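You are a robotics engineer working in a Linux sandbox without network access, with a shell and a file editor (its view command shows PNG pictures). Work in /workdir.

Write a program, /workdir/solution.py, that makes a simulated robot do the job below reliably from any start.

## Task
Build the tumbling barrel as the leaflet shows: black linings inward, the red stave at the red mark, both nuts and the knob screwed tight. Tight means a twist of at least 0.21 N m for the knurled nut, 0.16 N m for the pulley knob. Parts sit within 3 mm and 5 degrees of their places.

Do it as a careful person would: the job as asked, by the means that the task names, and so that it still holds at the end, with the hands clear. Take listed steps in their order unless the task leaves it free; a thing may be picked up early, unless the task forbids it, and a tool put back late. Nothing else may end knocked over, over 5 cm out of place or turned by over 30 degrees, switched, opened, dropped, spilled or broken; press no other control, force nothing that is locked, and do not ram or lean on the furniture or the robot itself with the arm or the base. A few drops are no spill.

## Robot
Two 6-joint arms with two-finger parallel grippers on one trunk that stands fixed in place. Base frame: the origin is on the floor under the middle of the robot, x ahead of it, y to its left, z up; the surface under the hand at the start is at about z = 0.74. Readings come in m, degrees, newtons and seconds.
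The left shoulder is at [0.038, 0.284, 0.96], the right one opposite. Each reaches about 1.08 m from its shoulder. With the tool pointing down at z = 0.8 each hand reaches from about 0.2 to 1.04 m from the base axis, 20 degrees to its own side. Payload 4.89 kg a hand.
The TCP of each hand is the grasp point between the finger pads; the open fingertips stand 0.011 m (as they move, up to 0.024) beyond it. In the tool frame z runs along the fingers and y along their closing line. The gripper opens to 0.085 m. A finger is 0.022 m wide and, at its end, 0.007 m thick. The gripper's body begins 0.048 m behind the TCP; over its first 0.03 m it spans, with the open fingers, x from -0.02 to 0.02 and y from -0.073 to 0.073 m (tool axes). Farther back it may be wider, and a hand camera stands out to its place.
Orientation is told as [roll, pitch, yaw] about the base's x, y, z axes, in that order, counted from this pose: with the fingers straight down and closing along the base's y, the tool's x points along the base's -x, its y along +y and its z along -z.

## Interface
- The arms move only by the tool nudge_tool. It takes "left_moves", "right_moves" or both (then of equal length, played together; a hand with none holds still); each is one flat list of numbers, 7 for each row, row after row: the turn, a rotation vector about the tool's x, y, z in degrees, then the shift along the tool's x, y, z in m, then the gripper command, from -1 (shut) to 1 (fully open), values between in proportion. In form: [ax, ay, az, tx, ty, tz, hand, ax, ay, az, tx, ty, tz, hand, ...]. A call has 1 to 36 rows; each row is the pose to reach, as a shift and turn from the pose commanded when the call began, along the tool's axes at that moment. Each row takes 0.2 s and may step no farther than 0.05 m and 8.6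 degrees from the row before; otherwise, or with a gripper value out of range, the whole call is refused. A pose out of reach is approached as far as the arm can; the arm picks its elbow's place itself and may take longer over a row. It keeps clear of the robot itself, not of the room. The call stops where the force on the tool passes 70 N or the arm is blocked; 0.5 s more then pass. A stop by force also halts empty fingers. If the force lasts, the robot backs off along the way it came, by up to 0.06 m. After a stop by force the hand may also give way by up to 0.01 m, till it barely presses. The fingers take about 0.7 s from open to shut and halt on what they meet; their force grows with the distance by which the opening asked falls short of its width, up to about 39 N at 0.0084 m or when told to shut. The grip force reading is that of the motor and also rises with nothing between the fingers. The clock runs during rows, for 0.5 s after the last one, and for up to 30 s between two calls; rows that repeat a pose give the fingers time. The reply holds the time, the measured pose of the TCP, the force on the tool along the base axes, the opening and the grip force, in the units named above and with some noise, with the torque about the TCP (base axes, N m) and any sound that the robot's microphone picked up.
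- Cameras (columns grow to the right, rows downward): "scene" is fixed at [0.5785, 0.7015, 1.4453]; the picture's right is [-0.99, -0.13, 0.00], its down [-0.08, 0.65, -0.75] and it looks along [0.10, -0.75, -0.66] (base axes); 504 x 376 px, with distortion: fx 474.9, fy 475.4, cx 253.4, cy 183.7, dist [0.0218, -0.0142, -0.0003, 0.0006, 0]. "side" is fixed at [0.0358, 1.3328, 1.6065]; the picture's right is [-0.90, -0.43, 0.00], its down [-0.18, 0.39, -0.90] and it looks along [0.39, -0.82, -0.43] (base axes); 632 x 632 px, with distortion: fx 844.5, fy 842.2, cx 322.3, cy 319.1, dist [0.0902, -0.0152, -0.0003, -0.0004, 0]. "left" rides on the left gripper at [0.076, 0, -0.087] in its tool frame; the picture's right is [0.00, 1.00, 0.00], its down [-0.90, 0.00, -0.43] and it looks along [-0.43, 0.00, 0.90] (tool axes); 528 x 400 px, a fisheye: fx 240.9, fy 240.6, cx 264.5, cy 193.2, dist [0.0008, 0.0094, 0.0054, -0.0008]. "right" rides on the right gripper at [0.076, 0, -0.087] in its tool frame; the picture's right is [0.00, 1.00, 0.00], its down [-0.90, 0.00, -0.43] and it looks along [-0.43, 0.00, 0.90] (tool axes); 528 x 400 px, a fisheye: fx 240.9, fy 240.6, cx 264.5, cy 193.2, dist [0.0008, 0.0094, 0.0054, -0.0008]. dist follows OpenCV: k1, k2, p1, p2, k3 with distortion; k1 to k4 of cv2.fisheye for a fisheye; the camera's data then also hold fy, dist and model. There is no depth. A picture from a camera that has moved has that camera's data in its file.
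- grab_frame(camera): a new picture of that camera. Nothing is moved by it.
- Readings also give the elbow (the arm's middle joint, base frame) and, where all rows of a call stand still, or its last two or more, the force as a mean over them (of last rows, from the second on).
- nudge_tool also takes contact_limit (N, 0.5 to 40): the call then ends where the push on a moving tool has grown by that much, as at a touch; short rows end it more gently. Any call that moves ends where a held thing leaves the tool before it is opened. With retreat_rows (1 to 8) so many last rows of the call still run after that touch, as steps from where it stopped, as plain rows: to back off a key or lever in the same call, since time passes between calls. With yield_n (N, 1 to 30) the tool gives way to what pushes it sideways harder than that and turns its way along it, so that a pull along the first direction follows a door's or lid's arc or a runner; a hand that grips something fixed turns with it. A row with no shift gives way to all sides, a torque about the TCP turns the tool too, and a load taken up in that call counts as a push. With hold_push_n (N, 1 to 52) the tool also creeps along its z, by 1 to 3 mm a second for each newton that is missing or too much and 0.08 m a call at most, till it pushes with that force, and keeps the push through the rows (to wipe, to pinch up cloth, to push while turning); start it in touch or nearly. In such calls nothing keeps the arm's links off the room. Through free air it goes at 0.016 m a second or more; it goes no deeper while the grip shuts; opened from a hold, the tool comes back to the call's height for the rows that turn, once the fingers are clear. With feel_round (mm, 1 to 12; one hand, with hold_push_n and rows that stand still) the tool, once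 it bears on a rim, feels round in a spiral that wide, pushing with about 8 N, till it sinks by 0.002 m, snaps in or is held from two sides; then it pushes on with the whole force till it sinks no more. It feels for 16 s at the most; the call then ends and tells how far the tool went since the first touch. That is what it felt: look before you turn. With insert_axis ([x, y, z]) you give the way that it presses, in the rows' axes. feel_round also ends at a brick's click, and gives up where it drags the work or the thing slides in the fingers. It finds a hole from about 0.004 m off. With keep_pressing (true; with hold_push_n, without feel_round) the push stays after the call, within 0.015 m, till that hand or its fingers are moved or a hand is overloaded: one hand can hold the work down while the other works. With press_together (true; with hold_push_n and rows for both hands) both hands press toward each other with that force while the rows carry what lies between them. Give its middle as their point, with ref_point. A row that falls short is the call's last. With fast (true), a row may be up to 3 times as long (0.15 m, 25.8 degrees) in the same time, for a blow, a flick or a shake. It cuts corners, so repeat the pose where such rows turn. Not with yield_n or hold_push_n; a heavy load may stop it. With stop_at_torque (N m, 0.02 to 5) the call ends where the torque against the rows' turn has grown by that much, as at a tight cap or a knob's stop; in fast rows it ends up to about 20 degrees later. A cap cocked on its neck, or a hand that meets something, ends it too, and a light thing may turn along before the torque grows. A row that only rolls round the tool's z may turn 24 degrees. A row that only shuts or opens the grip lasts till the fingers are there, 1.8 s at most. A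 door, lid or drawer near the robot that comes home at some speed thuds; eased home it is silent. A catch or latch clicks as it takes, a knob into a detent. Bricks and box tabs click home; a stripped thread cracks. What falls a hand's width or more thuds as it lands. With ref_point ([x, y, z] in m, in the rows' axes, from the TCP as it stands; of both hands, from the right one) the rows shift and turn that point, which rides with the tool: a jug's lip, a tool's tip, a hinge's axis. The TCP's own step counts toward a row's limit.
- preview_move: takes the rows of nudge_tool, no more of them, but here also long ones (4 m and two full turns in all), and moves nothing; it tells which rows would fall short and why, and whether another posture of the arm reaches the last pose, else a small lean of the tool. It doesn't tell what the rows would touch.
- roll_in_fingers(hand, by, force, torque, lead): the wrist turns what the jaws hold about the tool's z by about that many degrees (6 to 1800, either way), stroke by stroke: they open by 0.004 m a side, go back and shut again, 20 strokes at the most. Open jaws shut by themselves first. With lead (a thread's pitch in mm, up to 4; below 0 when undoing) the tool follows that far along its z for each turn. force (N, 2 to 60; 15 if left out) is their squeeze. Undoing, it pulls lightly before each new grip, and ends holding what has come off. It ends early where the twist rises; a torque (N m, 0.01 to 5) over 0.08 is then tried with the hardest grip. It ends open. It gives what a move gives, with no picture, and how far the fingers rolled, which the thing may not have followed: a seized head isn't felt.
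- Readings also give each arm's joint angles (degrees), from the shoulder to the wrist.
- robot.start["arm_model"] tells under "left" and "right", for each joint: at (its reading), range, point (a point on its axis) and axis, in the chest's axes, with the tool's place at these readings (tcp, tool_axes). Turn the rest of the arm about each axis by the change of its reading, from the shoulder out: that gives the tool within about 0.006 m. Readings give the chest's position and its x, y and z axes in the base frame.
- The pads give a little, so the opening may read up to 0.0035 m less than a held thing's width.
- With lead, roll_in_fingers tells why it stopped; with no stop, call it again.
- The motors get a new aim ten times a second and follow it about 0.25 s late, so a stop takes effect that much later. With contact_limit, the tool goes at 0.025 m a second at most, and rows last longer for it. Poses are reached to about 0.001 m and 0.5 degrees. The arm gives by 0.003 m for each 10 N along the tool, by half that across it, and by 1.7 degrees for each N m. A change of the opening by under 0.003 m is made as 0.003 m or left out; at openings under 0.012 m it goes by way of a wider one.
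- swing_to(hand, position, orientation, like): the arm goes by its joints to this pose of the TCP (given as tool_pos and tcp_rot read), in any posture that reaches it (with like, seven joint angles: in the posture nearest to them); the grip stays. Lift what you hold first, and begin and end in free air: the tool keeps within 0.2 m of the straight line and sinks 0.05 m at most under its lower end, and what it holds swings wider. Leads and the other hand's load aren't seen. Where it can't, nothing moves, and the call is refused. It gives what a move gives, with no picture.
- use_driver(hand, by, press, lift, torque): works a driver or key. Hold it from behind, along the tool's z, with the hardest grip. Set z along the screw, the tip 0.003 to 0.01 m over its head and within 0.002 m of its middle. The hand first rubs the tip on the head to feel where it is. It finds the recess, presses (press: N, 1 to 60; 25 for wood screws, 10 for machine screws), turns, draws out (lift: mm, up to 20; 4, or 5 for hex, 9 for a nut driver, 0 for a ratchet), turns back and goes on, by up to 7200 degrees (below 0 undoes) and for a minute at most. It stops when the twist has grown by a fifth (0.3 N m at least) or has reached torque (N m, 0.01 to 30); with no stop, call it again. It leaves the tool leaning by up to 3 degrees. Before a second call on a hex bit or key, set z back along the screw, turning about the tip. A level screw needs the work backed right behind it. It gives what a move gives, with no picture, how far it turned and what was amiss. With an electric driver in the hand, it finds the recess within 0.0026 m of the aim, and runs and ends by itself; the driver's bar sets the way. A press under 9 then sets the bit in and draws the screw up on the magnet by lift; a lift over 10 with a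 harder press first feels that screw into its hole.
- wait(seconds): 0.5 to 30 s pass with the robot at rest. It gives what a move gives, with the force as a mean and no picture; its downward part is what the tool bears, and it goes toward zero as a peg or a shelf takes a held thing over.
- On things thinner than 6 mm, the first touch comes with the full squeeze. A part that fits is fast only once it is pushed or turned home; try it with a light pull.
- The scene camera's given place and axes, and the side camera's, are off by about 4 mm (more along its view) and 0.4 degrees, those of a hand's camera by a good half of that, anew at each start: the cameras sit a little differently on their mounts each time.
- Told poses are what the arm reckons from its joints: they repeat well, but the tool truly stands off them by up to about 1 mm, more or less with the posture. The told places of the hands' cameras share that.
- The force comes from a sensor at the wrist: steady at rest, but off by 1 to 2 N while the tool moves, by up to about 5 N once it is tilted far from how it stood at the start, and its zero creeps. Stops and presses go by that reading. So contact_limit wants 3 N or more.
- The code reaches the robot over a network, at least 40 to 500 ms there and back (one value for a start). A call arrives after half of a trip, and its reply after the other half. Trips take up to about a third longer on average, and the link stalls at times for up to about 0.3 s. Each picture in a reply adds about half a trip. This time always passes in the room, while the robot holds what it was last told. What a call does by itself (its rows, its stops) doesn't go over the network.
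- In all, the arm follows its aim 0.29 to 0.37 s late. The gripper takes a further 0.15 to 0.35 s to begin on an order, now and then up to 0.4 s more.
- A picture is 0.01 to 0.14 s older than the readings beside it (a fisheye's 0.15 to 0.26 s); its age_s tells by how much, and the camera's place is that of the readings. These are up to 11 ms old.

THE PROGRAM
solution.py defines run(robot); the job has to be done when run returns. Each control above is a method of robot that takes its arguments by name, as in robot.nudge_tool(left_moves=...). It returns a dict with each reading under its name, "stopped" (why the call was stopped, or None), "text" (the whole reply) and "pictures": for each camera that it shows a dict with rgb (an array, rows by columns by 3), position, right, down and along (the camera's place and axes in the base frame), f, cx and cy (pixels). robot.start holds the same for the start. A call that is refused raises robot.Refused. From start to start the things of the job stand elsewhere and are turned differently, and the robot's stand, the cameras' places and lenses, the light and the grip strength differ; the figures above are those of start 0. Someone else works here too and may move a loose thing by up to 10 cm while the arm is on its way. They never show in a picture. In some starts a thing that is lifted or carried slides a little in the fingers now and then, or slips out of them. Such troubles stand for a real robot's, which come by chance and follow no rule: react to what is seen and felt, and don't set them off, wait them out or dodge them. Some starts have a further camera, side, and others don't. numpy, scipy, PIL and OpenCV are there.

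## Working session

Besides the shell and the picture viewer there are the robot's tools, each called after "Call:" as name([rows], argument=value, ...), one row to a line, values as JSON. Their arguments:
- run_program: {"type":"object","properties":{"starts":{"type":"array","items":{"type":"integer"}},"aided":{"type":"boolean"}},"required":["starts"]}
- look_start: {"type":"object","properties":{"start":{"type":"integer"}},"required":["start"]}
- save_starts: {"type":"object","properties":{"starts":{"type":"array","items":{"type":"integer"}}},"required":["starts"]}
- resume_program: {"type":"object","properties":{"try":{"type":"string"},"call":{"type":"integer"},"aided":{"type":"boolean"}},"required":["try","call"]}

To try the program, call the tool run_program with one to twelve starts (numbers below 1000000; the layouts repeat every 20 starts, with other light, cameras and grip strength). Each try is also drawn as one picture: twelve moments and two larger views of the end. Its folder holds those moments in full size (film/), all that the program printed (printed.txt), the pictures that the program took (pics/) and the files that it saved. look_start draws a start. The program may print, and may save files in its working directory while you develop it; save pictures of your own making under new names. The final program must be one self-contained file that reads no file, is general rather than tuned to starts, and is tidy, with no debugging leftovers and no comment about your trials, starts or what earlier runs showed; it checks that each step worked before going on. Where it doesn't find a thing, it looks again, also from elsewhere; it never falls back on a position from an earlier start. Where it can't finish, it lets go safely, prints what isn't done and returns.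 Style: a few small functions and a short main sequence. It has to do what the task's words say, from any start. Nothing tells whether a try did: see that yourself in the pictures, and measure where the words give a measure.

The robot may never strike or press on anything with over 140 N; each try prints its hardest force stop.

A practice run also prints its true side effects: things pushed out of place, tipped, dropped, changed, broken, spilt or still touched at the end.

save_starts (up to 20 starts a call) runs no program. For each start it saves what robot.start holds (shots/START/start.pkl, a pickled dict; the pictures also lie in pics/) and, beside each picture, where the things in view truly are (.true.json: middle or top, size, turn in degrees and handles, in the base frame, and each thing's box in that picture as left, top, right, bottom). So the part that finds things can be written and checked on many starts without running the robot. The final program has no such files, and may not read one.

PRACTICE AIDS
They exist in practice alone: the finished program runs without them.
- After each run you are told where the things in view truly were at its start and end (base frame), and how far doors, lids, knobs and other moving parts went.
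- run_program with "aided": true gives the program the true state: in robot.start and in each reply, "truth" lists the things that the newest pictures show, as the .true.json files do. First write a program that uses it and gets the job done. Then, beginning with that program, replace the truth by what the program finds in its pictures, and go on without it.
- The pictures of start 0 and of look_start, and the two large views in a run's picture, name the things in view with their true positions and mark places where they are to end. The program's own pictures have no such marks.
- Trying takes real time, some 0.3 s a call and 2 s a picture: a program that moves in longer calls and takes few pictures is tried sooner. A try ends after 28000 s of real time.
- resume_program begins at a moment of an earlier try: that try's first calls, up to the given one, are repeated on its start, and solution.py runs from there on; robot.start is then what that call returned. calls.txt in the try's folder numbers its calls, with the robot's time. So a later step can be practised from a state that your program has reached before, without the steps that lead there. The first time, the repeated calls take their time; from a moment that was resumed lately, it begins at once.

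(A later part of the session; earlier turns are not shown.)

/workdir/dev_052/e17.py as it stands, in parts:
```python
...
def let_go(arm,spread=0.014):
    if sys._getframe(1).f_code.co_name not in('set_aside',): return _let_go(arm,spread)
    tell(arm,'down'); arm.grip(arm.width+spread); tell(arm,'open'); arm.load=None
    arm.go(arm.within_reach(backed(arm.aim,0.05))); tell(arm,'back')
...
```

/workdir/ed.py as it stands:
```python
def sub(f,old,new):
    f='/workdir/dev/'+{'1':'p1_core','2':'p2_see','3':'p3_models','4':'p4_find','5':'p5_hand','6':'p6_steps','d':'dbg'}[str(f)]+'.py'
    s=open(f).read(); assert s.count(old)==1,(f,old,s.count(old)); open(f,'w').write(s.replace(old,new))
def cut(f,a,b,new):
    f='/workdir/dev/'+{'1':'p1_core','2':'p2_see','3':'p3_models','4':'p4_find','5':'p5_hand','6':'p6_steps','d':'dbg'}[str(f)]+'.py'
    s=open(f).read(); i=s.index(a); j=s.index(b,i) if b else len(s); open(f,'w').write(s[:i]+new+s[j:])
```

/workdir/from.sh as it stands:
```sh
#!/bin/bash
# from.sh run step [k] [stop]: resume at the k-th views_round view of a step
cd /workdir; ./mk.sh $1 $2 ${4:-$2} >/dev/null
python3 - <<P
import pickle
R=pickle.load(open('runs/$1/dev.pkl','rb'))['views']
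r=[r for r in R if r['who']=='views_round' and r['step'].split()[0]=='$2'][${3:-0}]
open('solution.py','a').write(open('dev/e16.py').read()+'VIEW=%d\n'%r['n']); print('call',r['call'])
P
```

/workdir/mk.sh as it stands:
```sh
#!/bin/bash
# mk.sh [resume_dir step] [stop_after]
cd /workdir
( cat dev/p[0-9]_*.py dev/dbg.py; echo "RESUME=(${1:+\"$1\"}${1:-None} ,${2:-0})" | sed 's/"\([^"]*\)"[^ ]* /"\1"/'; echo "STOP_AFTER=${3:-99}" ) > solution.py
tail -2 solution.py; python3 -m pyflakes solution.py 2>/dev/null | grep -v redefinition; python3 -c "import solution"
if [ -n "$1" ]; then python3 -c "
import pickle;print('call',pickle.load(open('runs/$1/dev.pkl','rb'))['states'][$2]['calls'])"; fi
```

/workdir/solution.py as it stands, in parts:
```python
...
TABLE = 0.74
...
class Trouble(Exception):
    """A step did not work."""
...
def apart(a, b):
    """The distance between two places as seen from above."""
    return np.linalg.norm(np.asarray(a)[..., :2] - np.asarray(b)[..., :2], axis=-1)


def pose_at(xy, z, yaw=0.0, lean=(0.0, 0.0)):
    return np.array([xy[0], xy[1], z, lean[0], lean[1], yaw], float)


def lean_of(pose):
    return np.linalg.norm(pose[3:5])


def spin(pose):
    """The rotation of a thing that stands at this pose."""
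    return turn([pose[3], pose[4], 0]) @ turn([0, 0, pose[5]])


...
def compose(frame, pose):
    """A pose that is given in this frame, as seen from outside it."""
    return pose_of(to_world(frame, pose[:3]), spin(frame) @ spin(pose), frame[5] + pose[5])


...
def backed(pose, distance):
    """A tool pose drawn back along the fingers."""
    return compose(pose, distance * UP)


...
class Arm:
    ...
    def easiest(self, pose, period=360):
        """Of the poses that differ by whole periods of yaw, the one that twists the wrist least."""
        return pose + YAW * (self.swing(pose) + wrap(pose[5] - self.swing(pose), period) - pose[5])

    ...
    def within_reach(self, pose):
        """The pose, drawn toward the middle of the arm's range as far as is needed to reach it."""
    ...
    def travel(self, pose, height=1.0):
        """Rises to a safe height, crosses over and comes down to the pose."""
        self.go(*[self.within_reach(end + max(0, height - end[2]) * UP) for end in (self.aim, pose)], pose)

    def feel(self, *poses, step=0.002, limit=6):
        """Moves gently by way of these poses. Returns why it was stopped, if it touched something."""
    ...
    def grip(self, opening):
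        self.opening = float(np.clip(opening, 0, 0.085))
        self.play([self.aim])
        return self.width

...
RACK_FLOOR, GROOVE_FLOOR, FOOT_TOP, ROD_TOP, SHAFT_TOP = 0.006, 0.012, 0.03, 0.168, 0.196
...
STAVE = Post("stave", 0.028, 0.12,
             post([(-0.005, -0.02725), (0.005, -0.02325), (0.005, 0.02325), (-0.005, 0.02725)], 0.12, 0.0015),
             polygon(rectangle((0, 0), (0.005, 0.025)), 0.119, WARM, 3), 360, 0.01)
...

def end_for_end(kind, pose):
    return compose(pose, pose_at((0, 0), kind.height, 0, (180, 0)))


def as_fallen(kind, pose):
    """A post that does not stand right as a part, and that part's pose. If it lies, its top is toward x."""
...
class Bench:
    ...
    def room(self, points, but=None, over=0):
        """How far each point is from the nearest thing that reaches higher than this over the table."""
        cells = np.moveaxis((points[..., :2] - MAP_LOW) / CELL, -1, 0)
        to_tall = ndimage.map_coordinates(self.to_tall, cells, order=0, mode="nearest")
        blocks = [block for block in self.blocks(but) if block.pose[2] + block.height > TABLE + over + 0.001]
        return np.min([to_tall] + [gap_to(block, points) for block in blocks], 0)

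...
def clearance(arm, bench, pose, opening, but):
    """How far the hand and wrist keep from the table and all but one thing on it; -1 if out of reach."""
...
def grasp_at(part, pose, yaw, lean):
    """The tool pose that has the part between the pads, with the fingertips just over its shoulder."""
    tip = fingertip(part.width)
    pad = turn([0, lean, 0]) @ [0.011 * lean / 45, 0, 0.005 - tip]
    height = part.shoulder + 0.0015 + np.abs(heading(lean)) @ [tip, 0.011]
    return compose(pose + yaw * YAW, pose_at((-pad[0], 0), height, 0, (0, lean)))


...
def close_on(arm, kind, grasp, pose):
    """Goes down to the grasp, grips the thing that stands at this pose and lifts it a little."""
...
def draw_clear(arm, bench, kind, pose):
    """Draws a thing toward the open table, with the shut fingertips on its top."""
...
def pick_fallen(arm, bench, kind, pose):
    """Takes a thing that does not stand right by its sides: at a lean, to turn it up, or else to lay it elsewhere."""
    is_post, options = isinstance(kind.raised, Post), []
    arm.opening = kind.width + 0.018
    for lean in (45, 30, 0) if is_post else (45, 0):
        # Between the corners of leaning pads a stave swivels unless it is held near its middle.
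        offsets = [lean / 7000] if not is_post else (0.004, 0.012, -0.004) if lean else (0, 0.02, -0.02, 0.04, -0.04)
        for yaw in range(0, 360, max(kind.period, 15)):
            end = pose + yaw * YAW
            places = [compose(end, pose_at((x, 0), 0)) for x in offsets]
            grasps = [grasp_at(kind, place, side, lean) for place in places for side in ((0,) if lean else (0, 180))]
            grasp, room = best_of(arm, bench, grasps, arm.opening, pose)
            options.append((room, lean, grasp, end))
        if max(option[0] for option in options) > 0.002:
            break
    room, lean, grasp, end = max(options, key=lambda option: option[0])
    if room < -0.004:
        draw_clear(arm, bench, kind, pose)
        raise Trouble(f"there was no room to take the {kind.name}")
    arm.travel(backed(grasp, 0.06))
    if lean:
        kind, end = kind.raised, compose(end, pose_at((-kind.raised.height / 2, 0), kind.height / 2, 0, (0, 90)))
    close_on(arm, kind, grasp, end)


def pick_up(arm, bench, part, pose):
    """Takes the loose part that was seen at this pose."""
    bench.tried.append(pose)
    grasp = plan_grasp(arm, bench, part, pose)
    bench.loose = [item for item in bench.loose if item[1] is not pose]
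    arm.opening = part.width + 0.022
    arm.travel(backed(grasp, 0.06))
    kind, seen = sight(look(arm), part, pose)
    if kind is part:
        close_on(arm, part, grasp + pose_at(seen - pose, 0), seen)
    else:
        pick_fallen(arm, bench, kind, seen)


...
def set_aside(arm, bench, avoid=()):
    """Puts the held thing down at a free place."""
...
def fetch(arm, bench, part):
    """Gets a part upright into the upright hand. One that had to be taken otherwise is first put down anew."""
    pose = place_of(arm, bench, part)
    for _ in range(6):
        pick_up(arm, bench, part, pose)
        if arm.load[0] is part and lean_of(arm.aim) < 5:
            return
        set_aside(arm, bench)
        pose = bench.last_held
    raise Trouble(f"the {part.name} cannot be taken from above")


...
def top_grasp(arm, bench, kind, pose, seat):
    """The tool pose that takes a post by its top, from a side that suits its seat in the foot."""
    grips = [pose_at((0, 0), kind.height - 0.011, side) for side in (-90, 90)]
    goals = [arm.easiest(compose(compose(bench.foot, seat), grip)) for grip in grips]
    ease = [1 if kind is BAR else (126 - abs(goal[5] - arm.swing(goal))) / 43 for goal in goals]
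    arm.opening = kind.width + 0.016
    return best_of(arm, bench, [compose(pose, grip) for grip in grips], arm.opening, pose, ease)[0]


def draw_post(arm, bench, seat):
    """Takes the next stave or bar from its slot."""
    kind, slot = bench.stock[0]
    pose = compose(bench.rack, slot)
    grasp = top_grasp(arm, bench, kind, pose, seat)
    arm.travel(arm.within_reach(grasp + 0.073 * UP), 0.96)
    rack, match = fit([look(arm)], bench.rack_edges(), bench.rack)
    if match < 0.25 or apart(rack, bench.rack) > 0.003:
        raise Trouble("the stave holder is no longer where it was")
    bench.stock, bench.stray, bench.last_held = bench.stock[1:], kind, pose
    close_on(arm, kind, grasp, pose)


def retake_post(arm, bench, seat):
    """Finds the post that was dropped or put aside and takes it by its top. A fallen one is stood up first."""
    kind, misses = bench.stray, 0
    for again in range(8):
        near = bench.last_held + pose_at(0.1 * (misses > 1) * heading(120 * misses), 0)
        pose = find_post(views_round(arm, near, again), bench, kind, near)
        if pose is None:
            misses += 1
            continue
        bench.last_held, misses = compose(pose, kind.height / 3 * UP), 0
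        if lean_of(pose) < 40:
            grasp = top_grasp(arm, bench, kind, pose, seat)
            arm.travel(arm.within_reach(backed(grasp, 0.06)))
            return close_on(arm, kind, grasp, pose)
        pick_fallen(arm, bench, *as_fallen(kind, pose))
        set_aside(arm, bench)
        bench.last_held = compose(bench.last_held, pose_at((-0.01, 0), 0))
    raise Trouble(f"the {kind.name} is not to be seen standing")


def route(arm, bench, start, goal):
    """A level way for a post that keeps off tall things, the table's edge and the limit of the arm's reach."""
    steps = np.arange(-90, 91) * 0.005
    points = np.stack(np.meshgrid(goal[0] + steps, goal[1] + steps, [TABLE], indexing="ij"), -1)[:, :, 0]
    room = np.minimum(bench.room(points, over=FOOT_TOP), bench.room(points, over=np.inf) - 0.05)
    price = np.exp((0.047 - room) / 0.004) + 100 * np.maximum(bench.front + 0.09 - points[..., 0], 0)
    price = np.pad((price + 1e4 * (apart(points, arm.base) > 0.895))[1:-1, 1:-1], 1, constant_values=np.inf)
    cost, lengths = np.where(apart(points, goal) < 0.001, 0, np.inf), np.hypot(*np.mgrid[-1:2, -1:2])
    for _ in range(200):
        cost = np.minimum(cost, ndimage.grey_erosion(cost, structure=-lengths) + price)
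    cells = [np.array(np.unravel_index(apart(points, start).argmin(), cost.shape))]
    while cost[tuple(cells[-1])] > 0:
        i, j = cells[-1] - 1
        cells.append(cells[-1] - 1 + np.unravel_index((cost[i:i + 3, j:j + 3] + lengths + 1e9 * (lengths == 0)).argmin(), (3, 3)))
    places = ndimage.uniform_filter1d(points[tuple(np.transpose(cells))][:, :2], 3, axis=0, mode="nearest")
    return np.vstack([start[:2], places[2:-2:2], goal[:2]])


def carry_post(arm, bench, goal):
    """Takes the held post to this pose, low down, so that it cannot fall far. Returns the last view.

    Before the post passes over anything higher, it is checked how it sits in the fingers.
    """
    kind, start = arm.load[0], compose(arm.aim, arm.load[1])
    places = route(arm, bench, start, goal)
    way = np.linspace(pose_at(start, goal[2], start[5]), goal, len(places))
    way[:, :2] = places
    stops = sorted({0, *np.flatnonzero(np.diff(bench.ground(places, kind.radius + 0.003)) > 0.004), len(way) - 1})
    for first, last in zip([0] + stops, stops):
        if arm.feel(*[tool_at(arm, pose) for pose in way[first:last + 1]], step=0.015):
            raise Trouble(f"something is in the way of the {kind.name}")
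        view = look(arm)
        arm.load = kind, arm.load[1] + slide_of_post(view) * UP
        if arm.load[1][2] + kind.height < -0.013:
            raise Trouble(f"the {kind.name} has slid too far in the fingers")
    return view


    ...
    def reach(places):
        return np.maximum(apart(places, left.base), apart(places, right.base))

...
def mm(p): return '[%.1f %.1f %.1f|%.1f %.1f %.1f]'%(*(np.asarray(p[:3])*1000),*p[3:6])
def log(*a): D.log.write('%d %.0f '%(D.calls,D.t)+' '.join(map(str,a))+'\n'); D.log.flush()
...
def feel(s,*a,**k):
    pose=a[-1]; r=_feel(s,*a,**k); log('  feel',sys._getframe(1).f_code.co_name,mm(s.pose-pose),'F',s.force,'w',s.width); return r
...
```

```bash
cd /workdir && cat dev/p2_see.py dev/dbg.py dev/e16.py; cat f59.py; ./lg.sh 054_start54 11 11 200 | head -150
```

```text
# ---------------------------------------------------------------- pictures

def fingertip(width):
    """How far the fingertips stand beyond the TCP at this opening."""
    return np.interp(width, [0, 0.028, 0.04, 0.055, 0.07, 0.085], [0.0238, 0.0233, 0.0222, 0.0198, 0.016, 0.0106])


class View:
    """A picture from a hand's camera. Colours are scaled so that the table is about (1, 1, 1)."""

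    def __init__(self, arm, picture):
        self.arm, self.lens, self.pose = arm, picture, arm.pose
        self.clear = self.free_of_fingers(arm.width)
        self.rgb = picture["rgb"].astype(np.float32) + 1
        if arm.tint is None:
            arm.tint = self.table_colour()
        self.rgb /= arm.tint
        bare = self.clear & (np.ptp(self.rgb, axis=2) < 0.07 * self.rgb[..., 1]) & (self.rgb[..., 1] > 0.45)
        if bare.sum() > 3000:
            self.rgb /= np.median(self.rgb[bare])

    def camera(self, error=None):
        error = self.arm.camera_error if error is None else error
        axes = tool_axes(self.pose)
        return self.pose[:3] + axes @ (CAMERA_PLACE + error[:3]), axes @ turn(error[3:]) @ CAMERA_AXES

    def project(self, points, error=None):
        place, axes = self.camera(error)
        x, y, z = np.moveaxis((points - place) @ axes, -1, 0)
        radius = np.hypot(x, y) + 1e-12
        angle = np.arctan2(radius, z)
        scale = angle * np.polyval([*self.lens["dist"][::-1], 1], np.minimum(angle, 1.5) ** 2) / radius
        return np.stack([self.lens["cx"] + self.lens["f"] * x * scale,
                         self.lens["cy"] + self.lens["fy"] * y * scale], -1)

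    def free_of_fingers(self, width):
        """The pixels that show neither the gripper nor the lens's black corners."""
        mask = np.zeros(self.lens["rgb"].shape[:2], np.uint8)
        cv2.circle(mask, (round(self.lens["cx"]), round(self.lens["cy"])), 255, 1, -1)
        half, tip = width / 2, fingertip(width)
        pad = [(0.012, y, z) for y in (half - 0.001, half + 0.015) for z in (tip + 0.001, tip - 0.04)]
        link = [(0.02, half - 0.002, tip - 0.038), (0.02, half + 0.032, tip - 0.034),
                (0.02, 0.003, -0.07), (0.02, 0.08, -0.07)]
        body = [(0.022, y, z) for y in (0, 0.06) for z in (-0.046, -0.085)]
        for corners in (pad, link, body):
            for side in (1, -1):
                points = np.vstack([np.multiply(corners, [x, side, 1]) for x in (1, -1)])
                pixels = self.project(points @ tool_axes(self.pose).T + self.pose[:3])
                cv2.fillConvexPoly(mask, cv2.convexHull(pixels.round().astype(np.int32)), 0)
        mask[[0, 1, -2, -1]] = 0
        mask[:, [0, 1, -2, -1]] = 0
        return mask > 0

    def without(self, solids):
        """This view, less what these convex solids cover."""
        mask = self.clear.astype(np.uint8)
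        for corners in solids:
            between = (corners[:, None] + corners[None]).reshape(-1, 3) / 2
            cv2.fillConvexPoly(mask, cv2.convexHull(self.project(between).round().astype(np.int32)), 0)
        view = copy.copy(self)
        view.clear = mask > 0
        return view

    def from_hand(self):
        """This view, for poses that are counted from the hand's."""
        view = copy.copy(self)
        view.pose = np.zeros(6)
        return view

    def sample(self, pixels):
        """Colours at these pixels, and which of them are in clear view."""
        u, v = pixels.reshape(-1, pixels.shape[-2], 2).astype(np.float32).transpose(2, 0, 1)
        colours = cv2.remap(self.rgb, u, v, cv2.INTER_LINEAR).reshape(*pixels.shape[:-1], 3)
        seen = cv2.remap(self.clear.astype(np.uint8), u, v, cv2.INTER_NEAREST).reshape(pixels.shape[:-1])
        return colours + 1e-3, seen > 0

    def from_above(self, low, high, z, cell):
        """The level plane at height z as a map: places, colours and what is in clear view."""
        x, y = np.meshgrid(*[np.arange(a, b, cell) for a, b in zip(low, high)], indexing="ij")
        points = np.stack([x, y, np.full_like(x, z)], -1)
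        return (points[..., :2], *self.sample(self.project(points)))

    def table_colour(self):
        y = np.clip(self.pose[1], -0.3, 0.2)
        _, colours, seen = self.from_above((0.6, y - 0.28), (0.95, y + 0.28), TABLE, 0.004)
        colours = colours[seen & (colours.min(-1) > 50)]
        hue = np.log(colours[:, ::2] / colours[:, 1:2])
        count, red, blue = np.histogram2d(*hue.T, bins=np.arange(-0.8, 0.8, 0.02))
        i, j = np.unravel_index(ndimage.gaussian_filter(count, 1).argmax(), count.shape)
        return np.median(colours[np.abs(hue - [red[i] + 0.01, blue[j] + 0.01]).max(1) < 0.04], axis=0)


def look(arm):
    arm.settle()
    return View(arm, arm.robot.grab_frame(camera=arm.side)["pictures"][arm.side])


# ---------------------------------------------------------------- fitting outlines

# An edge sample is a row: point, direction, the colour that its left side (seen from above) has
# more of, and the side from which it shows: its right (1), its left (-1) or any (0), as a vector.
BRIGHT, WARM, RED, BLUE, ANY = np.array([[0.5, 0.4, 0.1], [1, 0, -1], [1, -1, 0], [-0.7, 0, 0.7], [0, 0, 0]])


def edge(start, end, colour, count, shows=0, margin=0.15):
    start, end = np.array(start, float), np.array(end, float)
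    way = (end - start) / np.linalg.norm(end - start)
    return np.array([[*(start + (end - start) * s), *way, *colour, *(shows * np.cross(way, UP[:3]))]
                     for s in np.linspace(margin, 1 - margin, count)])


def polygon(corners, z, colour, count, shows=0, margin=0.15):
    corners = [(x, y, z) for x, y in corners]
    return np.vstack([edge(a, b, colour, count, shows, margin) for a, b in zip(corners, np.roll(corners, -1, 0))])


def rectangle(middle, half, angle=0.0):
    corners = np.multiply([(1, 1), (-1, 1), (-1, -1), (1, -1)], half)
    return corners @ np.array([heading(angle), heading(angle + 90)]) + middle


def circle(radius, z, colour, count, shows=0, middle=(0, 0)):
    return np.array([[*(middle + radius * heading(a)), z, *heading(a + 90), 0, *colour, *(shows * heading(a)), 0]
                     for a in np.arange(count) * 360 / count])


def shifted(model, pose):
    """A model's edges as they lie when it stands at this pose."""
    return np.hstack([to_world(pose, model[:, :3]), model[:, 3:6] @ spin(pose).T, model[:, 6:9], model[:, 9:] @ spin(pose).T])


def agreement(change, colour):
    """How much a change of colour across an edge goes the expected way."""
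    return np.where(colour.any(-1), np.sum(change * colour, -1), np.linalg.norm(change, axis=-1) / 1.7)


def find_edges(view, model, pose, reach, error):
    """For each sample in view: its row, the pixel of the best edge across it, the way across and the contrast."""
    points, ways = to_world(pose, model[:, :3]), model[:, 3:6] @ spin(pose).T
    facing = np.sum(model[:, 9:] @ spin(pose).T * (view.camera(error)[0] - points), 1)
    pixels = view.project(points, error)
    along = view.project(points + 1e-4 * ways, error) - pixels
    along /= np.linalg.norm(along, axis=1, keepdims=True)
    across = along[:, ::-1] * [-1, 1]
    steps = np.arange(-reach - 2, reach + 2.01, 0.25)
    grid = pixels[:, None] + steps[:, None] * across[:, None]
    colours, seen = view.sample(np.stack([grid + k * along[:, None] for k in (-1, 0, 1)]))
    slope = -4 * ndimage.gaussian_filter1d(colours.mean(0), 2.4, axis=1, order=1)[:, 7:-7]
    score = agreement(slope, model[:, None, 6:9])
    best = score[:, 1:-1].argmax(1) + 1
    before, peak, after = (score[np.arange(len(best)), best + k] for k in (-1, 0, 1))
    offset = steps[7 + best] + 0.125 * np.clip((before - after) / (before - 2 * peak + after - 1e-9), -2, 2)
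    rows = np.flatnonzero((seen[1, :, 8:-8].all(1) | (model is FINGERS)) & (facing >= 0))
    return rows, (pixels + offset[:, None] * across)[rows], across[rows], peak[rows]


FINGERS = np.vstack([edge((x, side * y, z), (to_x, side * to_y, to_z), -side * BRIGHT, count, margin=0.25)
                     for side in (1, -1) for x, y, z, to_x, to_y, to_z, count in (
                         (-0.0096, 0.04225, -0.009, 0.0096, 0.04225, -0.009, 5),
                         (0.0096, 0.04225, -0.009, 0.0096, 0.04225, 0.011, 5),
                         (-0.0096, 0.05055, -0.009, -0.0096, 0.04225, -0.009, 3),
                         (-0.0096, 0.05055, 0.003, -0.0096, 0.05055, -0.009, 3))])


def fit(views, model, pose, free=(0, 1, 5), reaches=(5, 3, 1.5), calibrate=False):
    """Lays a model's edges on those in the views, changing the free entries of its pose.

    Returns the pose and the share of the edges in view that then match. With calibrate, the
    camera's mounting error is solved as well, with the open fingers as a second mark.
    """
    state = np.concatenate([pose, views[0].arm.camera_error])
    free = list(free) + list(range(6, 12)) * calibrate
    scale = np.repeat([0.001, 0.06 / model[:, :3].std(0).max(), 0.001, 0.3], 3)[free]
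    start = state[free]
    sights = [(view, model, state[:6]) for view in views] + [(view, FINGERS, view.pose) for view in views] * calibrate

    def misses(change):
        state[free] = start + change * scale
        gaps = [np.sum((view.project(to_world(at, edges[rows, :3]), state[6:]) - pixels) * across, 1) * (contrast > 0.012)
                for (view, edges, at), (rows, pixels, across, contrast) in zip(sights, found)]
        return np.concatenate(gaps + [0.02 * change])

    change = np.zeros(len(free))
    for reach in reaches:
        found = [find_edges(*sight, reach, state[6:]) for sight in sights]
        change = least_squares(misses, change, loss="cauchy", f_scale=max(0.3, reach / 6), max_nfev=30).x
        left = misses(change)[:-len(free)]
    match = np.sum((np.abs(left) < 0.7) & (left != 0)) / max(len(left), min(0.3 * len(model), 40) * len(views))
    if calibrate and match > 0.6:
        views[0].arm.camera_error = state[6:].copy()
    return state[:6].copy(), match


def contrast_at(view, model, pose, shifts, step):
    """For each shift of the pose, how well the colours on both sides of the model's edges agree with it."""
    points, inward = to_world(pose, model[:, :3]), np.cross([0, 0, 1], model[:, 3:6]) @ spin(pose).T
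    (left, seen), (right, _) = [view.sample(view.project(points + side * step * inward + shifts[:, None]))
                                for side in (1, -1)]
    return np.sum(np.clip(agreement(left - right, model[:, 6:9]), -0.15, 0.15) * seen, 1)


def search(views, model, pose, yaws, span, step=0.004, free=(0, 1)):
    """Tries the model all round this pose, fits it at the likeliest places and returns the best fit."""
    offsets = np.arange(-span, span + step / 2, step)
    shifts = np.stack(np.meshgrid(offsets, offsets, [0.0]), -1).reshape(-1, 3)
    turned = [pose + yaw * YAW for yaw in yaws]
    scores = np.array([sum(contrast_at(view, model[::2], at, shifts, 0.8 * step) for view in views) for at in turned])
    peaks = ndimage.maximum_filter(scores.reshape(len(yaws), len(offsets), -1), 5).reshape(scores.shape) == scores
    likeliest = np.argwhere(peaks)[np.argsort(-scores[peaks])[:4]]
    free += (5,) * (len(yaws) > 1)
    return max((fit(views, model, turned[i] + [*shifts[j], 0, 0, 0], free) for i, j in likeliest), key=lambda f: f[1])


# ---- development only
import pickle, time, sys, io, traceback
np.set_printoptions(suppress=True,precision=4,linewidth=170)
KINDS={k.name:k for k in (FOOT,PLATE,RACK,SPACER,NUT,PULLEY,KNOB,STAVE,BAR)}
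class D: log=None; views=[]; calls=0; t=0; truth=None; bench=None; step=''; states={}; arms=None
def mm(p): return '[%.1f %.1f %.1f|%.1f %.1f %.1f]'%(*(np.asarray(p[:3])*1000),*p[3:6])
def log(*a): D.log.write('%d %.0f '%(D.calls,D.t)+' '.join(map(str,a))+'\n'); D.log.flush()
def freeze(x):
    if isinstance(x,(Part,Post)): return ('KIND',x.name)
    if isinstance(x,(list,tuple)): return type(x)(freeze(y) for y in x)
    if isinstance(x,dict): return {k:freeze(v) for k,v in x.items()}
    return x.copy() if isinstance(x,np.ndarray) else x
def thaw(x):
    if isinstance(x,tuple) and len(x)==2 and isinstance(x[0],str) and x[0]=='KIND': return KINDS[x[1]]
    if isinstance(x,(list,tuple)): return type(x)(thaw(y) for y in x)
    if isinstance(x,dict): return {k:thaw(v) for k,v in x.items()}
    return x
class Spy:
    def __init__(s,r): s.r=r; s.start=r.start; s.Refused=r.Refused
    def __getattr__(s,n):
        f=getattr(s.r,n)
        def g(**k):
            r=D.last=f(**k); D.calls+=1; D.t=r.get('t',D.t)
            if 'truth' in r and n=='grab_frame': T=r['truth']; D.truth=T['things'] if isinstance(T,dict) else T
            if r.get('stopped') and 'changed by as much' not in r['stopped'] and 'torque grew' not in r['stopped']: log('   STOP',r['stopped'][:110],*([r[a+k] for a in ('left','right') for k in ('_tool_pos','_tcp_rot','_joint angles','_ft_force')] if 'limit at' in r['stopped'] or 'block' in r['stopped'] else []))
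            snd={k:v for k,v in r.items() if 'sound' in k or 'hear' in k}
            for line in r.get('text','').split('\n'):
                if any(w in line for w in ('sound','hear','thud','click','crack')): log('   SOUND',line[:150])
            return r
        return g
_look=look
def look(arm):
    v=_look(arm); who=sys._getframe(1).f_code.co_name; b=D.bench
    lens={k:x for k,x in v.lens.items() if k!='rgb'}
    D.views.append(dict(n=len(D.views),call=D.calls,t=D.t,who=who,step=D.step,side=arm.side,pose=arm.pose,width=arm.width,err=arm.camera_error,tint=arm.tint,lens=lens,
        png=cv2.imencode('.png',v.lens['rgb'])[1].tobytes(),load=freeze(arm.load),truth=D.truth,bench=freeze({k:x for k,x in b.__dict__.items() if k not in('ever_bare','to_tall')})))
    s=''
    if arm.load is not None and D.truth:
        kind,held=arm.load; h={'top plate':.072,'knob':.02}.get(kind.name,kind.height)
        c=to_world(compose(arm.pose,held),[0,0,h/2]); key={'pulley':'belt'}.get(kind.name,kind.name)
        T=[t for t in D.truth if key in t['name'] and 'holder' not in t['name']]
        if T:
            t=min(T,key=lambda t:np.linalg.norm(t['centre']-c)); s='held truth off %s tilt %s'%((((t['centre']-c)@spin(arm.pose))*1000).round(1),t['tilt'])
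    log(' look',len(D.views)-1,who,mm(arm.pose),s); return v
_fit=fit
def fit(views,model,pose,*a,**k):
    p,m=_fit(views,model,pose,*a,**k); who=sys._getframe(1).f_code.co_name
    if who!='<genexpr>': log('  fit',who,'m%.2f'%m,'d',mm(p-pose),'' if not k.get('calibrate') else 'cam '+mm(views[0].arm.camera_error)+' at '+mm(p))
    return p,m
_search=search
def search(views,model,pose,*a,**k):
    p,m=_search(views,model,pose,*a,**k); log('  search',sys._getframe(1).f_code.co_name,'m%.2f'%m,'d',mm(p-pose),'at',mm(p)); return p,m
_feel=Arm.feel
def feel(s,*a,**k):
    pose=a[-1]; r=_feel(s,*a,**k); log('  feel',sys._getframe(1).f_code.co_name,mm(s.pose-pose),'F',s.force,'w',s.width); return r
Arm.feel=feel
_play=Arm.play
def play(s,poses,**k):
    r=_play(s,poses,**k); who=sys._getframe(1).f_code.co_name
    if who=='roll_down': log('   turn yaw %.0f z %.1f T %.2f%s F'%(s.pose[5],s.pose[2]*1000,s.twist,'!' if r else ''),s.force,s.width)
    if who=='grip' and s.opening==0: log('  grip',s.width,'F',s.force,D.last[s.side+'_gripper_force'])
    return r
Arm.play=play
def traced(name):
    f=globals()[name]
    def g(*a,**k):
        try: r=f(*a,**k)
        except Trouble as e: log('  TROUBLE in',name,e); raise
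        log('  '+name,'->',mm(r) if isinstance(r,np.ndarray) and len(r)==6 else r); return r
    globals()[name]=g
for _n in ('find_post','top_grasp','pick_fallen','draw_clear','set_aside','plan_grasp','free_spot','slide_foot','recover','read_staves'): traced(_n)
_find_flat=find_flat
def find_flat(*a):
    r=_find_flat(*a); log('  find_flat',r[0].name,'UPTURNED' if r[0].raised else '','%.2f'%r[2],mm(r[1])); return r
_find_lying=find_lying
def find_lying(*a):
    r=_find_lying(*a); log('  find_lying','%.2f'%r[1],mm(r[0])); return r
_read_loose=Bench.read_loose
def read_loose(s,v): _read_loose(s,v); log('  loose',*[k.name+str((p[:2]*1000).round()) for k,p in s.loose])
Bench.read_loose=read_loose
_print=print
def print(*a): _print(*a); D.log and log('PRINT',*a)
_rs=read_staves
def read_staves(arm,b): _rs(arm,b); log('  staves',[(round(s[0]*1000),round(s[1]*1000),round(s[5])) for k,s in b.stock[2:]])
_carry=carry_out
def carry_out(step,bench):
    i=D.index=D.index+1
    if i<RESUME[1]: return True
    if i>STOP_AFTER: raise KeyboardInterrupt
    D.bench=bench; D.step='%d %s'%(i,step[0]); log('STEP',D.step)
    D.states[i]=freeze(dict(calls=D.calls,bench=bench.__dict__,arms=[{k:v for k,v in a.__dict__.items() if k!='robot'} for a in D.arms]))
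    return _carry(step,bench)
_plan=plan
def plan(left,right,bench):
    D.arms=left,right; steps=_plan(left,right,bench)
    if RESUME[0]:
        st=thaw(pickle.load(open('/workdir/runs/%s/dev.pkl'%RESUME[0],'rb'))['states'][RESUME[1]]); D.calls=st['calls']
        bench.__dict__.update(st['bench'])
        for a,d in zip(D.arms,st['arms']): a.__dict__.update(d)
    return steps
_run=run
def run(robot):
    D.log=open('log.txt','w'); D.views=[]; D.states={}; D.calls=0; D.index=-1; D.truth=None
    try: _run(Spy(robot))
    except KeyboardInterrupt: print('dev stop')
    except Exception: print(traceback.format_exc()[-900:])
    finally: pickle.dump(dict(views=D.views,states=D.states),open('dev.pkl','wb')); print('calls',D.calls,'t',D.t,'views',len(D.views))
# go on from a stored view: VIEW=n
_plan2=plan
def plan(left,right,bench):
    steps=_plan2(left,right,bench)
    r=pickle.load(open('/workdir/runs/%s/dev.pkl'%RESUME[0],'rb'))['views'][VIEW]
    bench.__dict__.update(thaw(r['bench'])); D.calls=r['call']
    a=left if r['side']=='left' else right; a.note(a.robot.start); a.opening=0.085; a.load=None; a.camera_error=r["err"]; right.note(right.robot.start); park(right)
    return steps
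_fp=find_post
def find_post(views,bench,kind,near):
    p=_fp(views,bench,kind,near); c=near[:3] if p is None else to_world(p,[0,0,kind.height/2])
    T=[t for t in D.truth or [] if kind.name in t['name'] and 'holder' not in t['name']]
    if T:
        t=min(T,key=lambda t:np.linalg.norm(t['centre']-c)); print(' ',D.index,'found' if p is not None else 'NOT FOUND',kind.name,np.round(t['centre'],3),'err',((c-t['centre'])*1000).round(1),'tilt',t['tilt'],'yaw',t['yaw'])
    return p
import sys,pickle,glob,numpy as np
sys.path.insert(0,'/tmp'); from sol import *
def load(run,step,view=None):
    P=pickle.load(open('runs/%s/dev.pkl'%run,'rb')); st=thaw(P['states'][step]); b=Bench(); b.__dict__.update(st['bench'])
    if view is not None: b.__dict__.update(thaw(P['views'][view]['bench']))
    arms=[]
    for d in st['arms']: a=Arm.__new__(Arm); a.__dict__.update(d); arms.append(a)
    D.log=open('/dev/null','w'); return P,b,arms
if __name__=='__main__':
    P,b,(L,R)=load('054_start54',11,64)
    def rooms(pose,kind=STAVE): return [[round(1000*clearance(L,b,backed(L.easiest(compose(pose,pose_at((0,0),kind.height-.011,s))),k),kind.width+.016,pose)) for k in (0,.03,.06)] for s in (-90,90)]
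    print(rooms(np.array([.6932,.1264,.7418,27.3,12.9,-64.6])))
    print(rooms(np.array([.6929,.1266,.7424,33.1,16,-65.5])))
    for a in MARK+45*np.array([6,7]):
        print('seat',rooms(compose(b.foot,pose_at(STAVE_RING*heading(a),GROOVE_FLOOR,a+180))),rooms(compose(b.foot,pose_at((STAVE_RING+.02)*heading(a),FOOT_TOP,a+180))))
    print([ (r['n'],r['call'],r['who']) for r in P['views'] if 330<r['call']<400], b.foot)
    import cv2
    ims=[cv2.imdecode(np.frombuffer(P['views'][i]['png'],np.uint8),1) for i in (61,62,63,64,65,70)]
    cv2.imwrite('v/a.png',np.vstack([np.hstack(ims[:3]),np.hstack(ims[3:])]))
300 631 STEP 11 a stave
300 631 top_grasp -> [852.3 236.4 855.0|0 0 91.8]
305 640 look 55 draw_post [853.0 236.1 928.0|-0.1 0.2 91.5] 
305 640 fit draw_post m0.55 d [-0.1 -0.1 0|0 0 -0.1] 
307 644 feel close_on [0.4 -0.3 0.4|-0.1 0.2 -0.3] F [-0.2 1. 1.2] w 0.0259
308 646 grip 0.0101 F [-0.4 0.9 1.4] 28.8
310 649 feel carry_post [0.3 -0.4 0.2|0 0.2 -0.3] F [-0.6 1.3 -0.7] w 0.0101
312 651 look 56 carry_post [852.6 236.2 887.6|-0.1 0.2 91.5] 
313 661 STOP stopped in row 19 (left hand): the held thing left the tool; the commanded pose is now the measured one
313 661 PRINT Trouble with a stave: the stave has slipped out of the fingers.
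319 675 look 57 measure_barrel [732.3 16.1 1050.0|-0.2 -0.1 -118.9] 
322 681 look 58 measure_barrel [679.9 3.3 1049.9|-0.1 0 -34.1] 
327 689 look 59 measure_barrel [687.6 -50.9 1050.5|0.2 0 51.2] 
327 689 fit measure_barrel m0.79 d [0 0.3 0|0 0 -0.1] 
332 697 look 60 measure_rack [878.1 195.5 1019.6|-0.1 0 0.1] 
332 697 fit measure_rack m0.77 d [-0.5 0.4 0|0 0 -0.1] 
332 697 recover -> None
337 707 look 61 views_round [759.0 158.7 980.2|-0.1 -0.1 -150.0] 
340 713 look 62 views_round [636.2 192.0 980.1|0 0.1 -60.3] 
345 721 look 63 views_round [738.2 99.0 979.6|-0.3 0 -14.9] 
348 726 look 64 views_round [603.4 69.2 979.7|0.1 0.1 30.3] 
351 732 look 65 views_round [726.0 36.7 979.7|-0.2 0.1 120.0] 
351 732 fit find_post m0.67 d [1.3 -1.9 -1.0|-2.0 0.7 -1.3] 
351 732 fit find_post m0.33 d [4.6 -0.2 -6.4|-5.4 -4.6 4.8] 
351 732 fit find_post m0.67 d [2.7 1.8 0.7|1.3 -6.9 6.5] 
351 732 fit find_post m0.33 d [-1.7 5.7 5.9|-7.9 -0.3 -8.0] 
351 732 find_post -> [693.2 126.4 741.8|27.3 12.9 -64.6]
351 732 top_grasp -> [716.6 76.9 836.0|27.3 12.9 25.4]
354 746 feel close_on [10.6 -20.6 39.2|-0.7 -0.7 -0.1] F [-1.6 5.1 0.9] w 0.0476
354 746 PRINT Trouble with a stave: something is in the way to the stave.
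363 768 look 66 measure_barrel [732.4 15.6 1050.3|0 0 -119.0] 
366 774 look 67 measure_barrel [679.7 2.8 1050.3|-0.1 0 -34.2] 
371 782 look 68 measure_barrel [688.1 -49.9 1049.7|0 -0.1 51.2] 
371 782 fit measure_barrel m0.69 d [4.9 -7.4 0|0 0 -2.5] 
376 790 look 69 measure_rack [878.0 197.1 1020.7|-0.1 -0.2 -0.1] 
376 790 fit measure_rack m0.77 d [0 -0.1 0|0 0 0.1] 
376 790 recover -> None
381 800 look 70 views_round [779.7 153.9 980.6|0 0.2 -150.1] 
384 806 look 71 views_round [656.4 186.8 980.6|-0.2 0.1 -60.2] 
389 814 look 72 views_round [759.8 93.0 980.5|-0.1 0.2 -15.1] 
394 821 look 73 views_round [624.0 62.8 980.5|0 -0.1 29.6] 
399 830 look 74 views_round [747.3 29.4 979.9|-0.2 0 119.7] 
399 830 fit find_post m0.69 d [-0.6 -1.0 -0.6|0.4 1.1 -1.9] 
399 830 fit find_post m0.41 d [-1.3 -1.9 -13.7|-14.0 -2.0 0.9] 
399 830 fit find_post m0.69 d [1.5 -1.5 -1.6|2.2 -2.9 4.7] 
399 830 fit find_post m0.39 d [1.0 8.6 13.8|-11.4 -9.5 1.2] 
399 830 find_post -> [692.9 126.6 742.4|33.1 16.0 -65.5]
399 830 top_grasp -> [721.2 67.8 829.7|33.1 16.0 24.5]
400 839 PRINT Trouble with a stave: the left arm cannot reach [ 0.733 0.043 0.866 33.144 15.969 24.517].
407 856 look 75 measure_barrel [737.8 7.8 1050.1|0 0.1 -119.2] 
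410 862 look 76 measure_barrel [685.7 -4.4 1049.6|0 -0.1 -34.5] 
413 868 look 77 measure_barrel [693.2 -58.3 1050.1|0 0.1 50.8] 
413 868 fit measure_barrel m0.78 d [2.9 -2.9 0|0 0 -1.3] 
418 875 look 78 measure_rack [878.6 195.1 1019.4|-0.1 0 -0.2] 
418 875 fit measure_rack m0.75 d [-0.2 -0.1 0|0 0 0] 
418 875 recover -> None
423 886 look 79 views_round [781.1 149.6 980.2|0.1 0.2 -150.2] 
426 892 look 80 views_round [658.0 183.3 980.0|0 -0.1 -60.5] 
431 899 look 81 views_round [760.7 89.4 979.8|-0.1 0 -15.2] 
436 907 look 82 views_round [625.2 60.7 980.2|0 0.1 29.9] 
441 915 look 83 views_round [747.6 26.2 980.0|-0.1 0.3 119.9] 
441 915 fit find_post m0.67 d [-3.6 5.4 -10.1|2.9 3.0 6.5] 
441 915 fit find_post m0.68 d [-0.5 -0.1 -1.4|-1.9 0.2 -3.7] 
441 915 fit find_post m0.66 d [-0.6 4.1 -17.9|4.4 0 -4.4] 
441 915 fit find_post m0.67 d [0.5 1.4 1.8|-0.8 -2.0 5.3] 
441 915 find_post -> [727.4 66.4 777.5|-93.4 -49.3 -240.0]
444 930 feel close_on [-1.1 -0.5 -0.7|-0.2 0.2 0.3] F [-0.3 0.5 0.2] w 0.0721
445 933 grip 0.0549 F [-0.2 0.6 0.9] 28.9
446 934 pick_fallen -> None
446 934 free_spot -> [0.641 0.1558 0.74 ]
451 950 feel set_aside [0.4 0.4 6.1|-0.2 -0.3 0.2] F [-0.3 0.8 1.6] w 0.0549
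453 953 set_aside -> None
458 963 look 84 views_round [704.9 227.5 979.7|0 -0.1 -127.0] 
463 972 look 85 views_round [578.7 209.8 980.4|0.3 -0.3 -37.2] 
466 976 look 86 views_round [710.0 163.8 980.6|-0.1 -0.2 7.8] 
469 981 look 87 views_round [596.2 83.9 979.5|0.2 -0.3 52.8] 
472 987 look 88 views_round [722.4 101.7 979.8|0.1 -0.1 143.1] 
472 987 fit find_post m0.39 d [-1.1 -4.3 -13.3|-2.9 4.5 -5.5] 
472 987 fit find_post m0.76 d [-0.8 0.2 -0.6|-0.9 -0.4 -1.6] 
472 987 fit find_post m0.38 d [0.9 -0.6 -3.3|2.2 5.3 2.1] 
472 987 fit find_post m0.75 d [-0.9 1.5 0.3|1.0 -0.4 2.9] 
472 987 fit laid_flat m0.68 d [-0.3 0 0|0 0 0.3] 
472 987 fit laid_flat m0.68 d [-0.3 0 0|0 0 0.3] 
472 987 find_post -> [701.4 157.4 745.0|1.7 -90.0 -178.9]
476 1008 feel close_on [0.2 0.7 0.1|0.1 -0.1 0.1] F [ 2.4 -0.1 -0.7] w 0.0724
477 1011 grip 0.0553 F [ 2.4 -0.3 -0.6] 28.8
478 1012 pick_fallen -> None
478 1012 free_spot -> [0.6366 0.156 0.74 ]
482 1028 feel set_aside [0.5 0.1 7.4|0.2 -0.1 -0.2] F [ 2.3 -0.5 0.5] w 0.0553
484 1030 SOUND heard: thud
484 1030 set_aside -> None
489 1041 look 89 views_round [714.4 179.2 980.1|0.3 -0.1 -167.5] 
494 1050 look 90 views_round [607.6 246.4 980.3|0.1 -0.2 -77.5] 
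497 1054 look 91 views_round [677.6 126.5 980.1|0.1 -0.2 -32.6] 
502 1062 look 92 views_round [539.2 139.4 980.3|0.1 -0.2 13.0] 
507 1071 look 93 views_round [646.4 70.1 980.2|0.1 0 102.8] 
507 1071 fit find_post m0.15 d [3.0 -3.2 -3.6|-3.3 -3.5 -2.0] 
507 1071 fit find_post m0.37 d [8.4 -2.0 -16.6|-3.1 -12.6 -9.5] 
507 1071 fit find_post m0.72 d [-0.1 1.5 0.1|2.0 0.2 1.8] 
507 1071 fit find_post m0.25 d [3.4 1.3 -4.5|0 -12.5 5.4] 
507 1071 fit find_post m0.31 d [-4.7 9.9 5.5|-0.6 -4.3 -11.8] 
507 1071 fit find_post m0.17 d [-5.7 0.7 -2.7|9.5 7.1 0] 
507 1071 fit find_post m0.51 d [-16.7 6.0 -59.4|-3.7 -27.1 7.3] 
507 1071 fit find_post m0.64 d [-0.6 -1.1 -1.0|-2.0 0.3 -4.2] 
507 1071 fit find_post m0.18 d [-4.4 -0.5 -4.7|-2.3 7.8 -28.1] 
507 1071 fit find_post m0.34 d [-12.6 15.3 4.5|11.6 14.1 1.6] 
507 1071 fit laid_flat m0.65 d [0 -0.3 0|0 0 -0.4] 
507 1071 fit laid_flat m0.25 d [-3.9 -4.2 0|0 0 9.4] 
507 1071 fit laid_flat m0.30 d [-5.1 -2.6 0|0 0 -6.1] 
507 1071 fit laid_flat m0.65 d [-1.1 0.3 0|0 0 -0.6] 
507 1071 fit laid_flat m0.55 d [-0.1 -0.4 0|0 0 -0.6] 
507 1071 fit laid_flat m0.19 d [-2.2 -1.0 0|0 0 11.7] 
507 1071 fit laid_flat m0.37 d [-1.0 4.2 0|0 0 -0.9] 
507 1071 find_post -> [527.4 183.0 745.0|23.0 87.0 165.2]
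510 1087 feel close_on [-0.9 -0.1 0.1|-0.2 0.1 0.4] F [-1.4 2.1 2.9] w 0.0721
511 1090 grip 0.0528 F [-2.1 2.4 3.2] 28.9
512 1091 STOP stopped in row 3 (left hand): the held thing left the tool; the commanded pose is now the measured one
512 1091 TROUBLE in pick_fallen the stave has slipped out of the fingers
512 1091 PRINT Trouble with a stave: the stave has slipped out of the fingers.
518 1104 look 94 measure_barrel [740.7 5.5 1049.9|0.2 0 -119.2] 
521 1110 look 95 measure_barrel [688.1 -7.0 1049.8|0.3 -0.1 -34.3] 
524 1116 look 96 measure_barrel [695.9 -60.8 1049.9|0.3 0 50.5] 
524 1116 fit measure_barrel m0.81 d [0.2 0.5 0|0 0 0.1] 
527 1121 look 97 measure_rack [877.4 196.0 1019.8|0 -0.1 -0.1] 
527 1121 fit measure_rack m0.78 d [0.5 0 0|0 0 0] 
527 1121 recover -> None
530 1129 look 98 views_round [602.5 231.2 980.1|-0.1 -0.2 -147.1] 
533 1135 look 99 views_round [478.4 258.0 980.1|0 -0.2 -57.2] 
536 1139 look 100 views_round [585.5 170.2 979.5|0.1 0 -12.4] 
539 1144 look 101 views_round [451.5 133.8 979.8|-0.1 -0.3 32.9] 
542 1150 look 102 views_round [576.4 106.9 979.6|0.1 0.1 122.9] 
542 1150 fit find_post m0.57 d [-2.0 0 1.5|-1.3 -0.5 -2.3] 
542 1150 fit find_post m0.69 d [-1.4 1.2 0|0.6 -1.0 0.8] 
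542 1150 fit laid_flat m0.54 d [0.1 -0.2 0|0 0 0.2] 
542 1150 fit laid_flat m0.63 d [-0.1 -0.1 0|0 0 0] 
542 1150 find_post -> [526.1 181.9 745.0|22.2 87.2 165.7]
545 1165 feel close_on [0 0.6 -0.4|0.1 0.1 0] F [-1.5 2.3 2.7] w 0.0724
546 1167 grip 0.0532 F [-1.5 2. 3.3] 28.6
547 1168 STOP stopped in row 3 (left hand): the held thing left the tool; the commanded pose is now the measured one
547 1168 TROUBLE in pick_fallen the stave has slipped out of the fingers
547 1168 PRINT Trouble with a stave: the stave has slipped out of the fingers.
553 1181 look 103 measure_barrel [740.1 5.8 1050.5|0.1 -0.2 -119.1] 
556 1187 look 104 measure_barrel [688.0 -6.3 1050.3|0.2 -0.1 -34.2] 
559 1193 look 105 measure_barrel [695.7 -59.6 1050.3|0.1 0.1 50.7] 
559 1193 fit measure_barrel m0.80 d [-0.3 -0.3 0|0 0 0] 
562 1198 look 106 measure_rack [877.9 196.0 1020.1|-0.1 0 0] 
562 1198 fit measure_rack m0.78 d [-0.3 0.3 0|0 0 0] 
562 1198 recover -> None
565 1206 look 107 views_round [602.0 231.0 979.6|0.2 -0.1 -147.1] 
568 1212 look 108 views_round [477.7 258.2 979.8|-0.3 0.1 -57.3] 
```

```bash
cd /workdir && cp -r dev dev_054 && python3 - <<'E'
from ed import *
sub(5,'''    """The tool pose that takes a post by its top, from a side that suits its seat in the foot."""''','''    """The tool pose that takes a post by its top, from a side that suits its seat in the foot, and the room there."""''')
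sub(5,"arm.opening, pose, ease)[0]","arm.opening, pose, ease)")
sub(5,"    grasp = top_grasp(arm, bench, kind, pose, seat)\n    arm.travel(arm.within_reach(grasp + 0.073","    grasp, _ = top_grasp(arm, bench, kind, pose, seat)\n    arm.travel(arm.within_reach(grasp + 0.073")
cut(5,'''        if lean_of(pose) < 40:
''','''        set_aside(arm, bench)
        bench.last_held = compose(bench.last_held, pose_at((-0.01''','''        grasp, room = top_grasp(arm, bench, kind, pose, seat)
        if lean_of(pose) < 10 or lean_of(pose) < 40 and room > -0.006:
            arm.travel(arm.within_reach(backed(grasp, 0.06)))
            return close_on(arm, kind, grasp, pose)
        # The bevels of a stave that lies with its lining up may squeeze it out of the pads.
        slippery = kind is STAVE and spin(pose)[2, 0] > 0.7 and bench.attempt % 2 == 0
        (pick_over_edge if slippery else pick_fallen)(arm, bench, *as_fallen(kind, pose))
''')
sub(5,'''def pick_up(arm, bench, part, pose):''','''def plan_slide(arm, bench, kind, pose):
    """A place where a lying stave juts over the table's edge; the grasps here, there and under it there; their room."""
    options = []
    for y in np.arange(-0.2, 0.5, 0.02):
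        end = pose_at((bench.front + 0.018, y), TABLE)
        under = grasp_at(kind, end + pose_at((-0.034, 0), -0.007), 0, 45)
        for side in (0, 180):
            grasps = [arm.easiest(grasp_at(kind, place, side, 0)) for place in (pose, end)] + [under]
            rooms = [clearance(arm, bench, grasp, arm.opening, None) for grasp in grasps]
            options.append((end, grasps, np.append(rooms, bench.room(end[None, :3]) - 0.065)))
    return max(options, key=lambda option: np.minimum(option[2], 0.02).sum() - 0.02 * apart(pose, option[0]))


def pick_over_edge(arm, bench, kind, pose):
    """Slides a lying stave to the table's edge and takes it there, where the pads reach under its bevels."""
    arm.opening = kind.width + 0.018
    end, (here, there, under), rooms = plan_slide(arm, bench, kind, pose)
    if rooms.min() < -0.004 or lean_of(pose) > 3:
        draw_clear(arm, bench, kind, pose)
        raise Trouble(f"there was no room to take the {kind.name}")
    places = np.insert(route(arm, bench, pose, end, 0.075, 0), 2, TABLE, 1)
    widest = np.argmax(np.minimum(bench.room(places), 0.09))
    way = [pose_at(place, here[2], grasp[5]) for grasp, leg in ((here, places[:widest + 1]), (there, places[widest:])) for place in leg]
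    arm.travel(backed(here, 0.03))
    stuck = arm.feel(here, step=0.005, limit=8) or abs(arm.grip(0) - kind.width) > 0.003 or arm.feel(*way, step=0.01, limit=10)
    bench.last_held = pose_at(arm.pose, TABLE)
    let_go(arm, 0.018)
    if stuck:
        raise Trouble(f"the {kind.name} does not slide to the table's edge")
    arm.travel(backed(under, 0.06), 0.85)
    close_on(arm, kind.raised, under, upturned(kind, end))


def pick_up(arm, bench, part, pose):''')
sub(5,'''    if lean:
        kind, end = kind.raised, compose(end, pose_at((-kind.raised.height / 2, 0), kind.height / 2, 0, (0, 90)))
    close_on(arm, kind, grasp, end)
''','''    close_on(arm, kind.raised if lean else kind, grasp, raised_pose(kind, end) if lean else end)
''')
sub(5,"upturned(kind, end))","raised_pose(kind, end))")
sub(3,'''def end_for_end(kind, pose):''','''def raised_pose(part, pose):
    """The pose of a part that does not stand right, counted as that of what it is raised to."""
    return compose(pose, pose_at((-part.raised.height / 2, 0), part.height / 2, 0, (0, 90)))


def end_for_end(kind, pose):''')
sub(5,'''def route(arm, bench, start, goal):
    """A level way for a post that keeps off tall things, the table's edge and the limit of the arm's reach."""''','''def route(arm, bench, start, goal, radius, over):
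    """A level way that keeps off things over this height, the table's edge and the limit of the arm's reach."""''')
sub(5,"bench.room(points, over=FOOT_TOP), bench","bench.room(points, over=over), bench")
sub(5,"np.exp((0.047 - room)","np.exp((radius - room)")
sub(5,"places = route(arm, bench, start, goal)","places = route(arm, bench, start, goal, 0.047, FOOT_TOP)")
sub('d',"'find_post','top_grasp',","'find_post','pick_over_edge',")
sub('d',"_find_flat=find_flat\n","""_tg=top_grasp
def top_grasp(*a):
    r=_tg(*a); log('  top_grasp',mm(r[0]),'room %.1f'%(1000*r[1])); return r
_ps=plan_slide
def plan_slide(*a):
    r=_ps(*a); log('  plan_slide',mm(r[0]),*map(mm,r[1]),(1000*r[2]).round()); return r
_find_flat=find_flat
""")
E
./from.sh 054_start54 11 24; cat dev/e17.py >> solution.py; cat dev/e17.py
```

```text
call 507
# truth of the held post at several moments
def tell(arm,what,name='stave'):
    arm.robot.grab_frame(camera=arm.side)
    T=[t for t in D.truth or [] if name in t['name'] and 'holder' not in t['name']]
    if not T: return print(what,'unseen')
    t=min(T,key=lambda t:np.linalg.norm(t['centre']-arm.pose[:3]))
    s=''
    if arm.load is not None:
        at=compose(arm.pose,arm.load[1]); s='off %s meant lean %s'%((((t['centre']-to_world(at,[0,0,.06]))@spin(at))*1000).round(1),at[3:5].round(1))
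    print('  ',what,'t %.0f'%D.t,np.round(t['centre'],4),'tilt',t['tilt'],'yaw',t.get('yaw'),'w',arm.width,s)
_let_go=let_go
def let_go(arm,spread=0.014):
    if sys._getframe(1).f_code.co_name not in('set_aside',): return _let_go(arm,spread)
    tell(arm,'down'); arm.grip(arm.width+spread); tell(arm,'open'); arm.load=None
    arm.go(arm.within_reach(backed(arm.aim,0.05))); tell(arm,'back')
_carry2=carry
def carry(arm,bench,goal):
    tell(arm,'lifted'); _carry2(arm,bench,goal); tell(arm,'carried')
```

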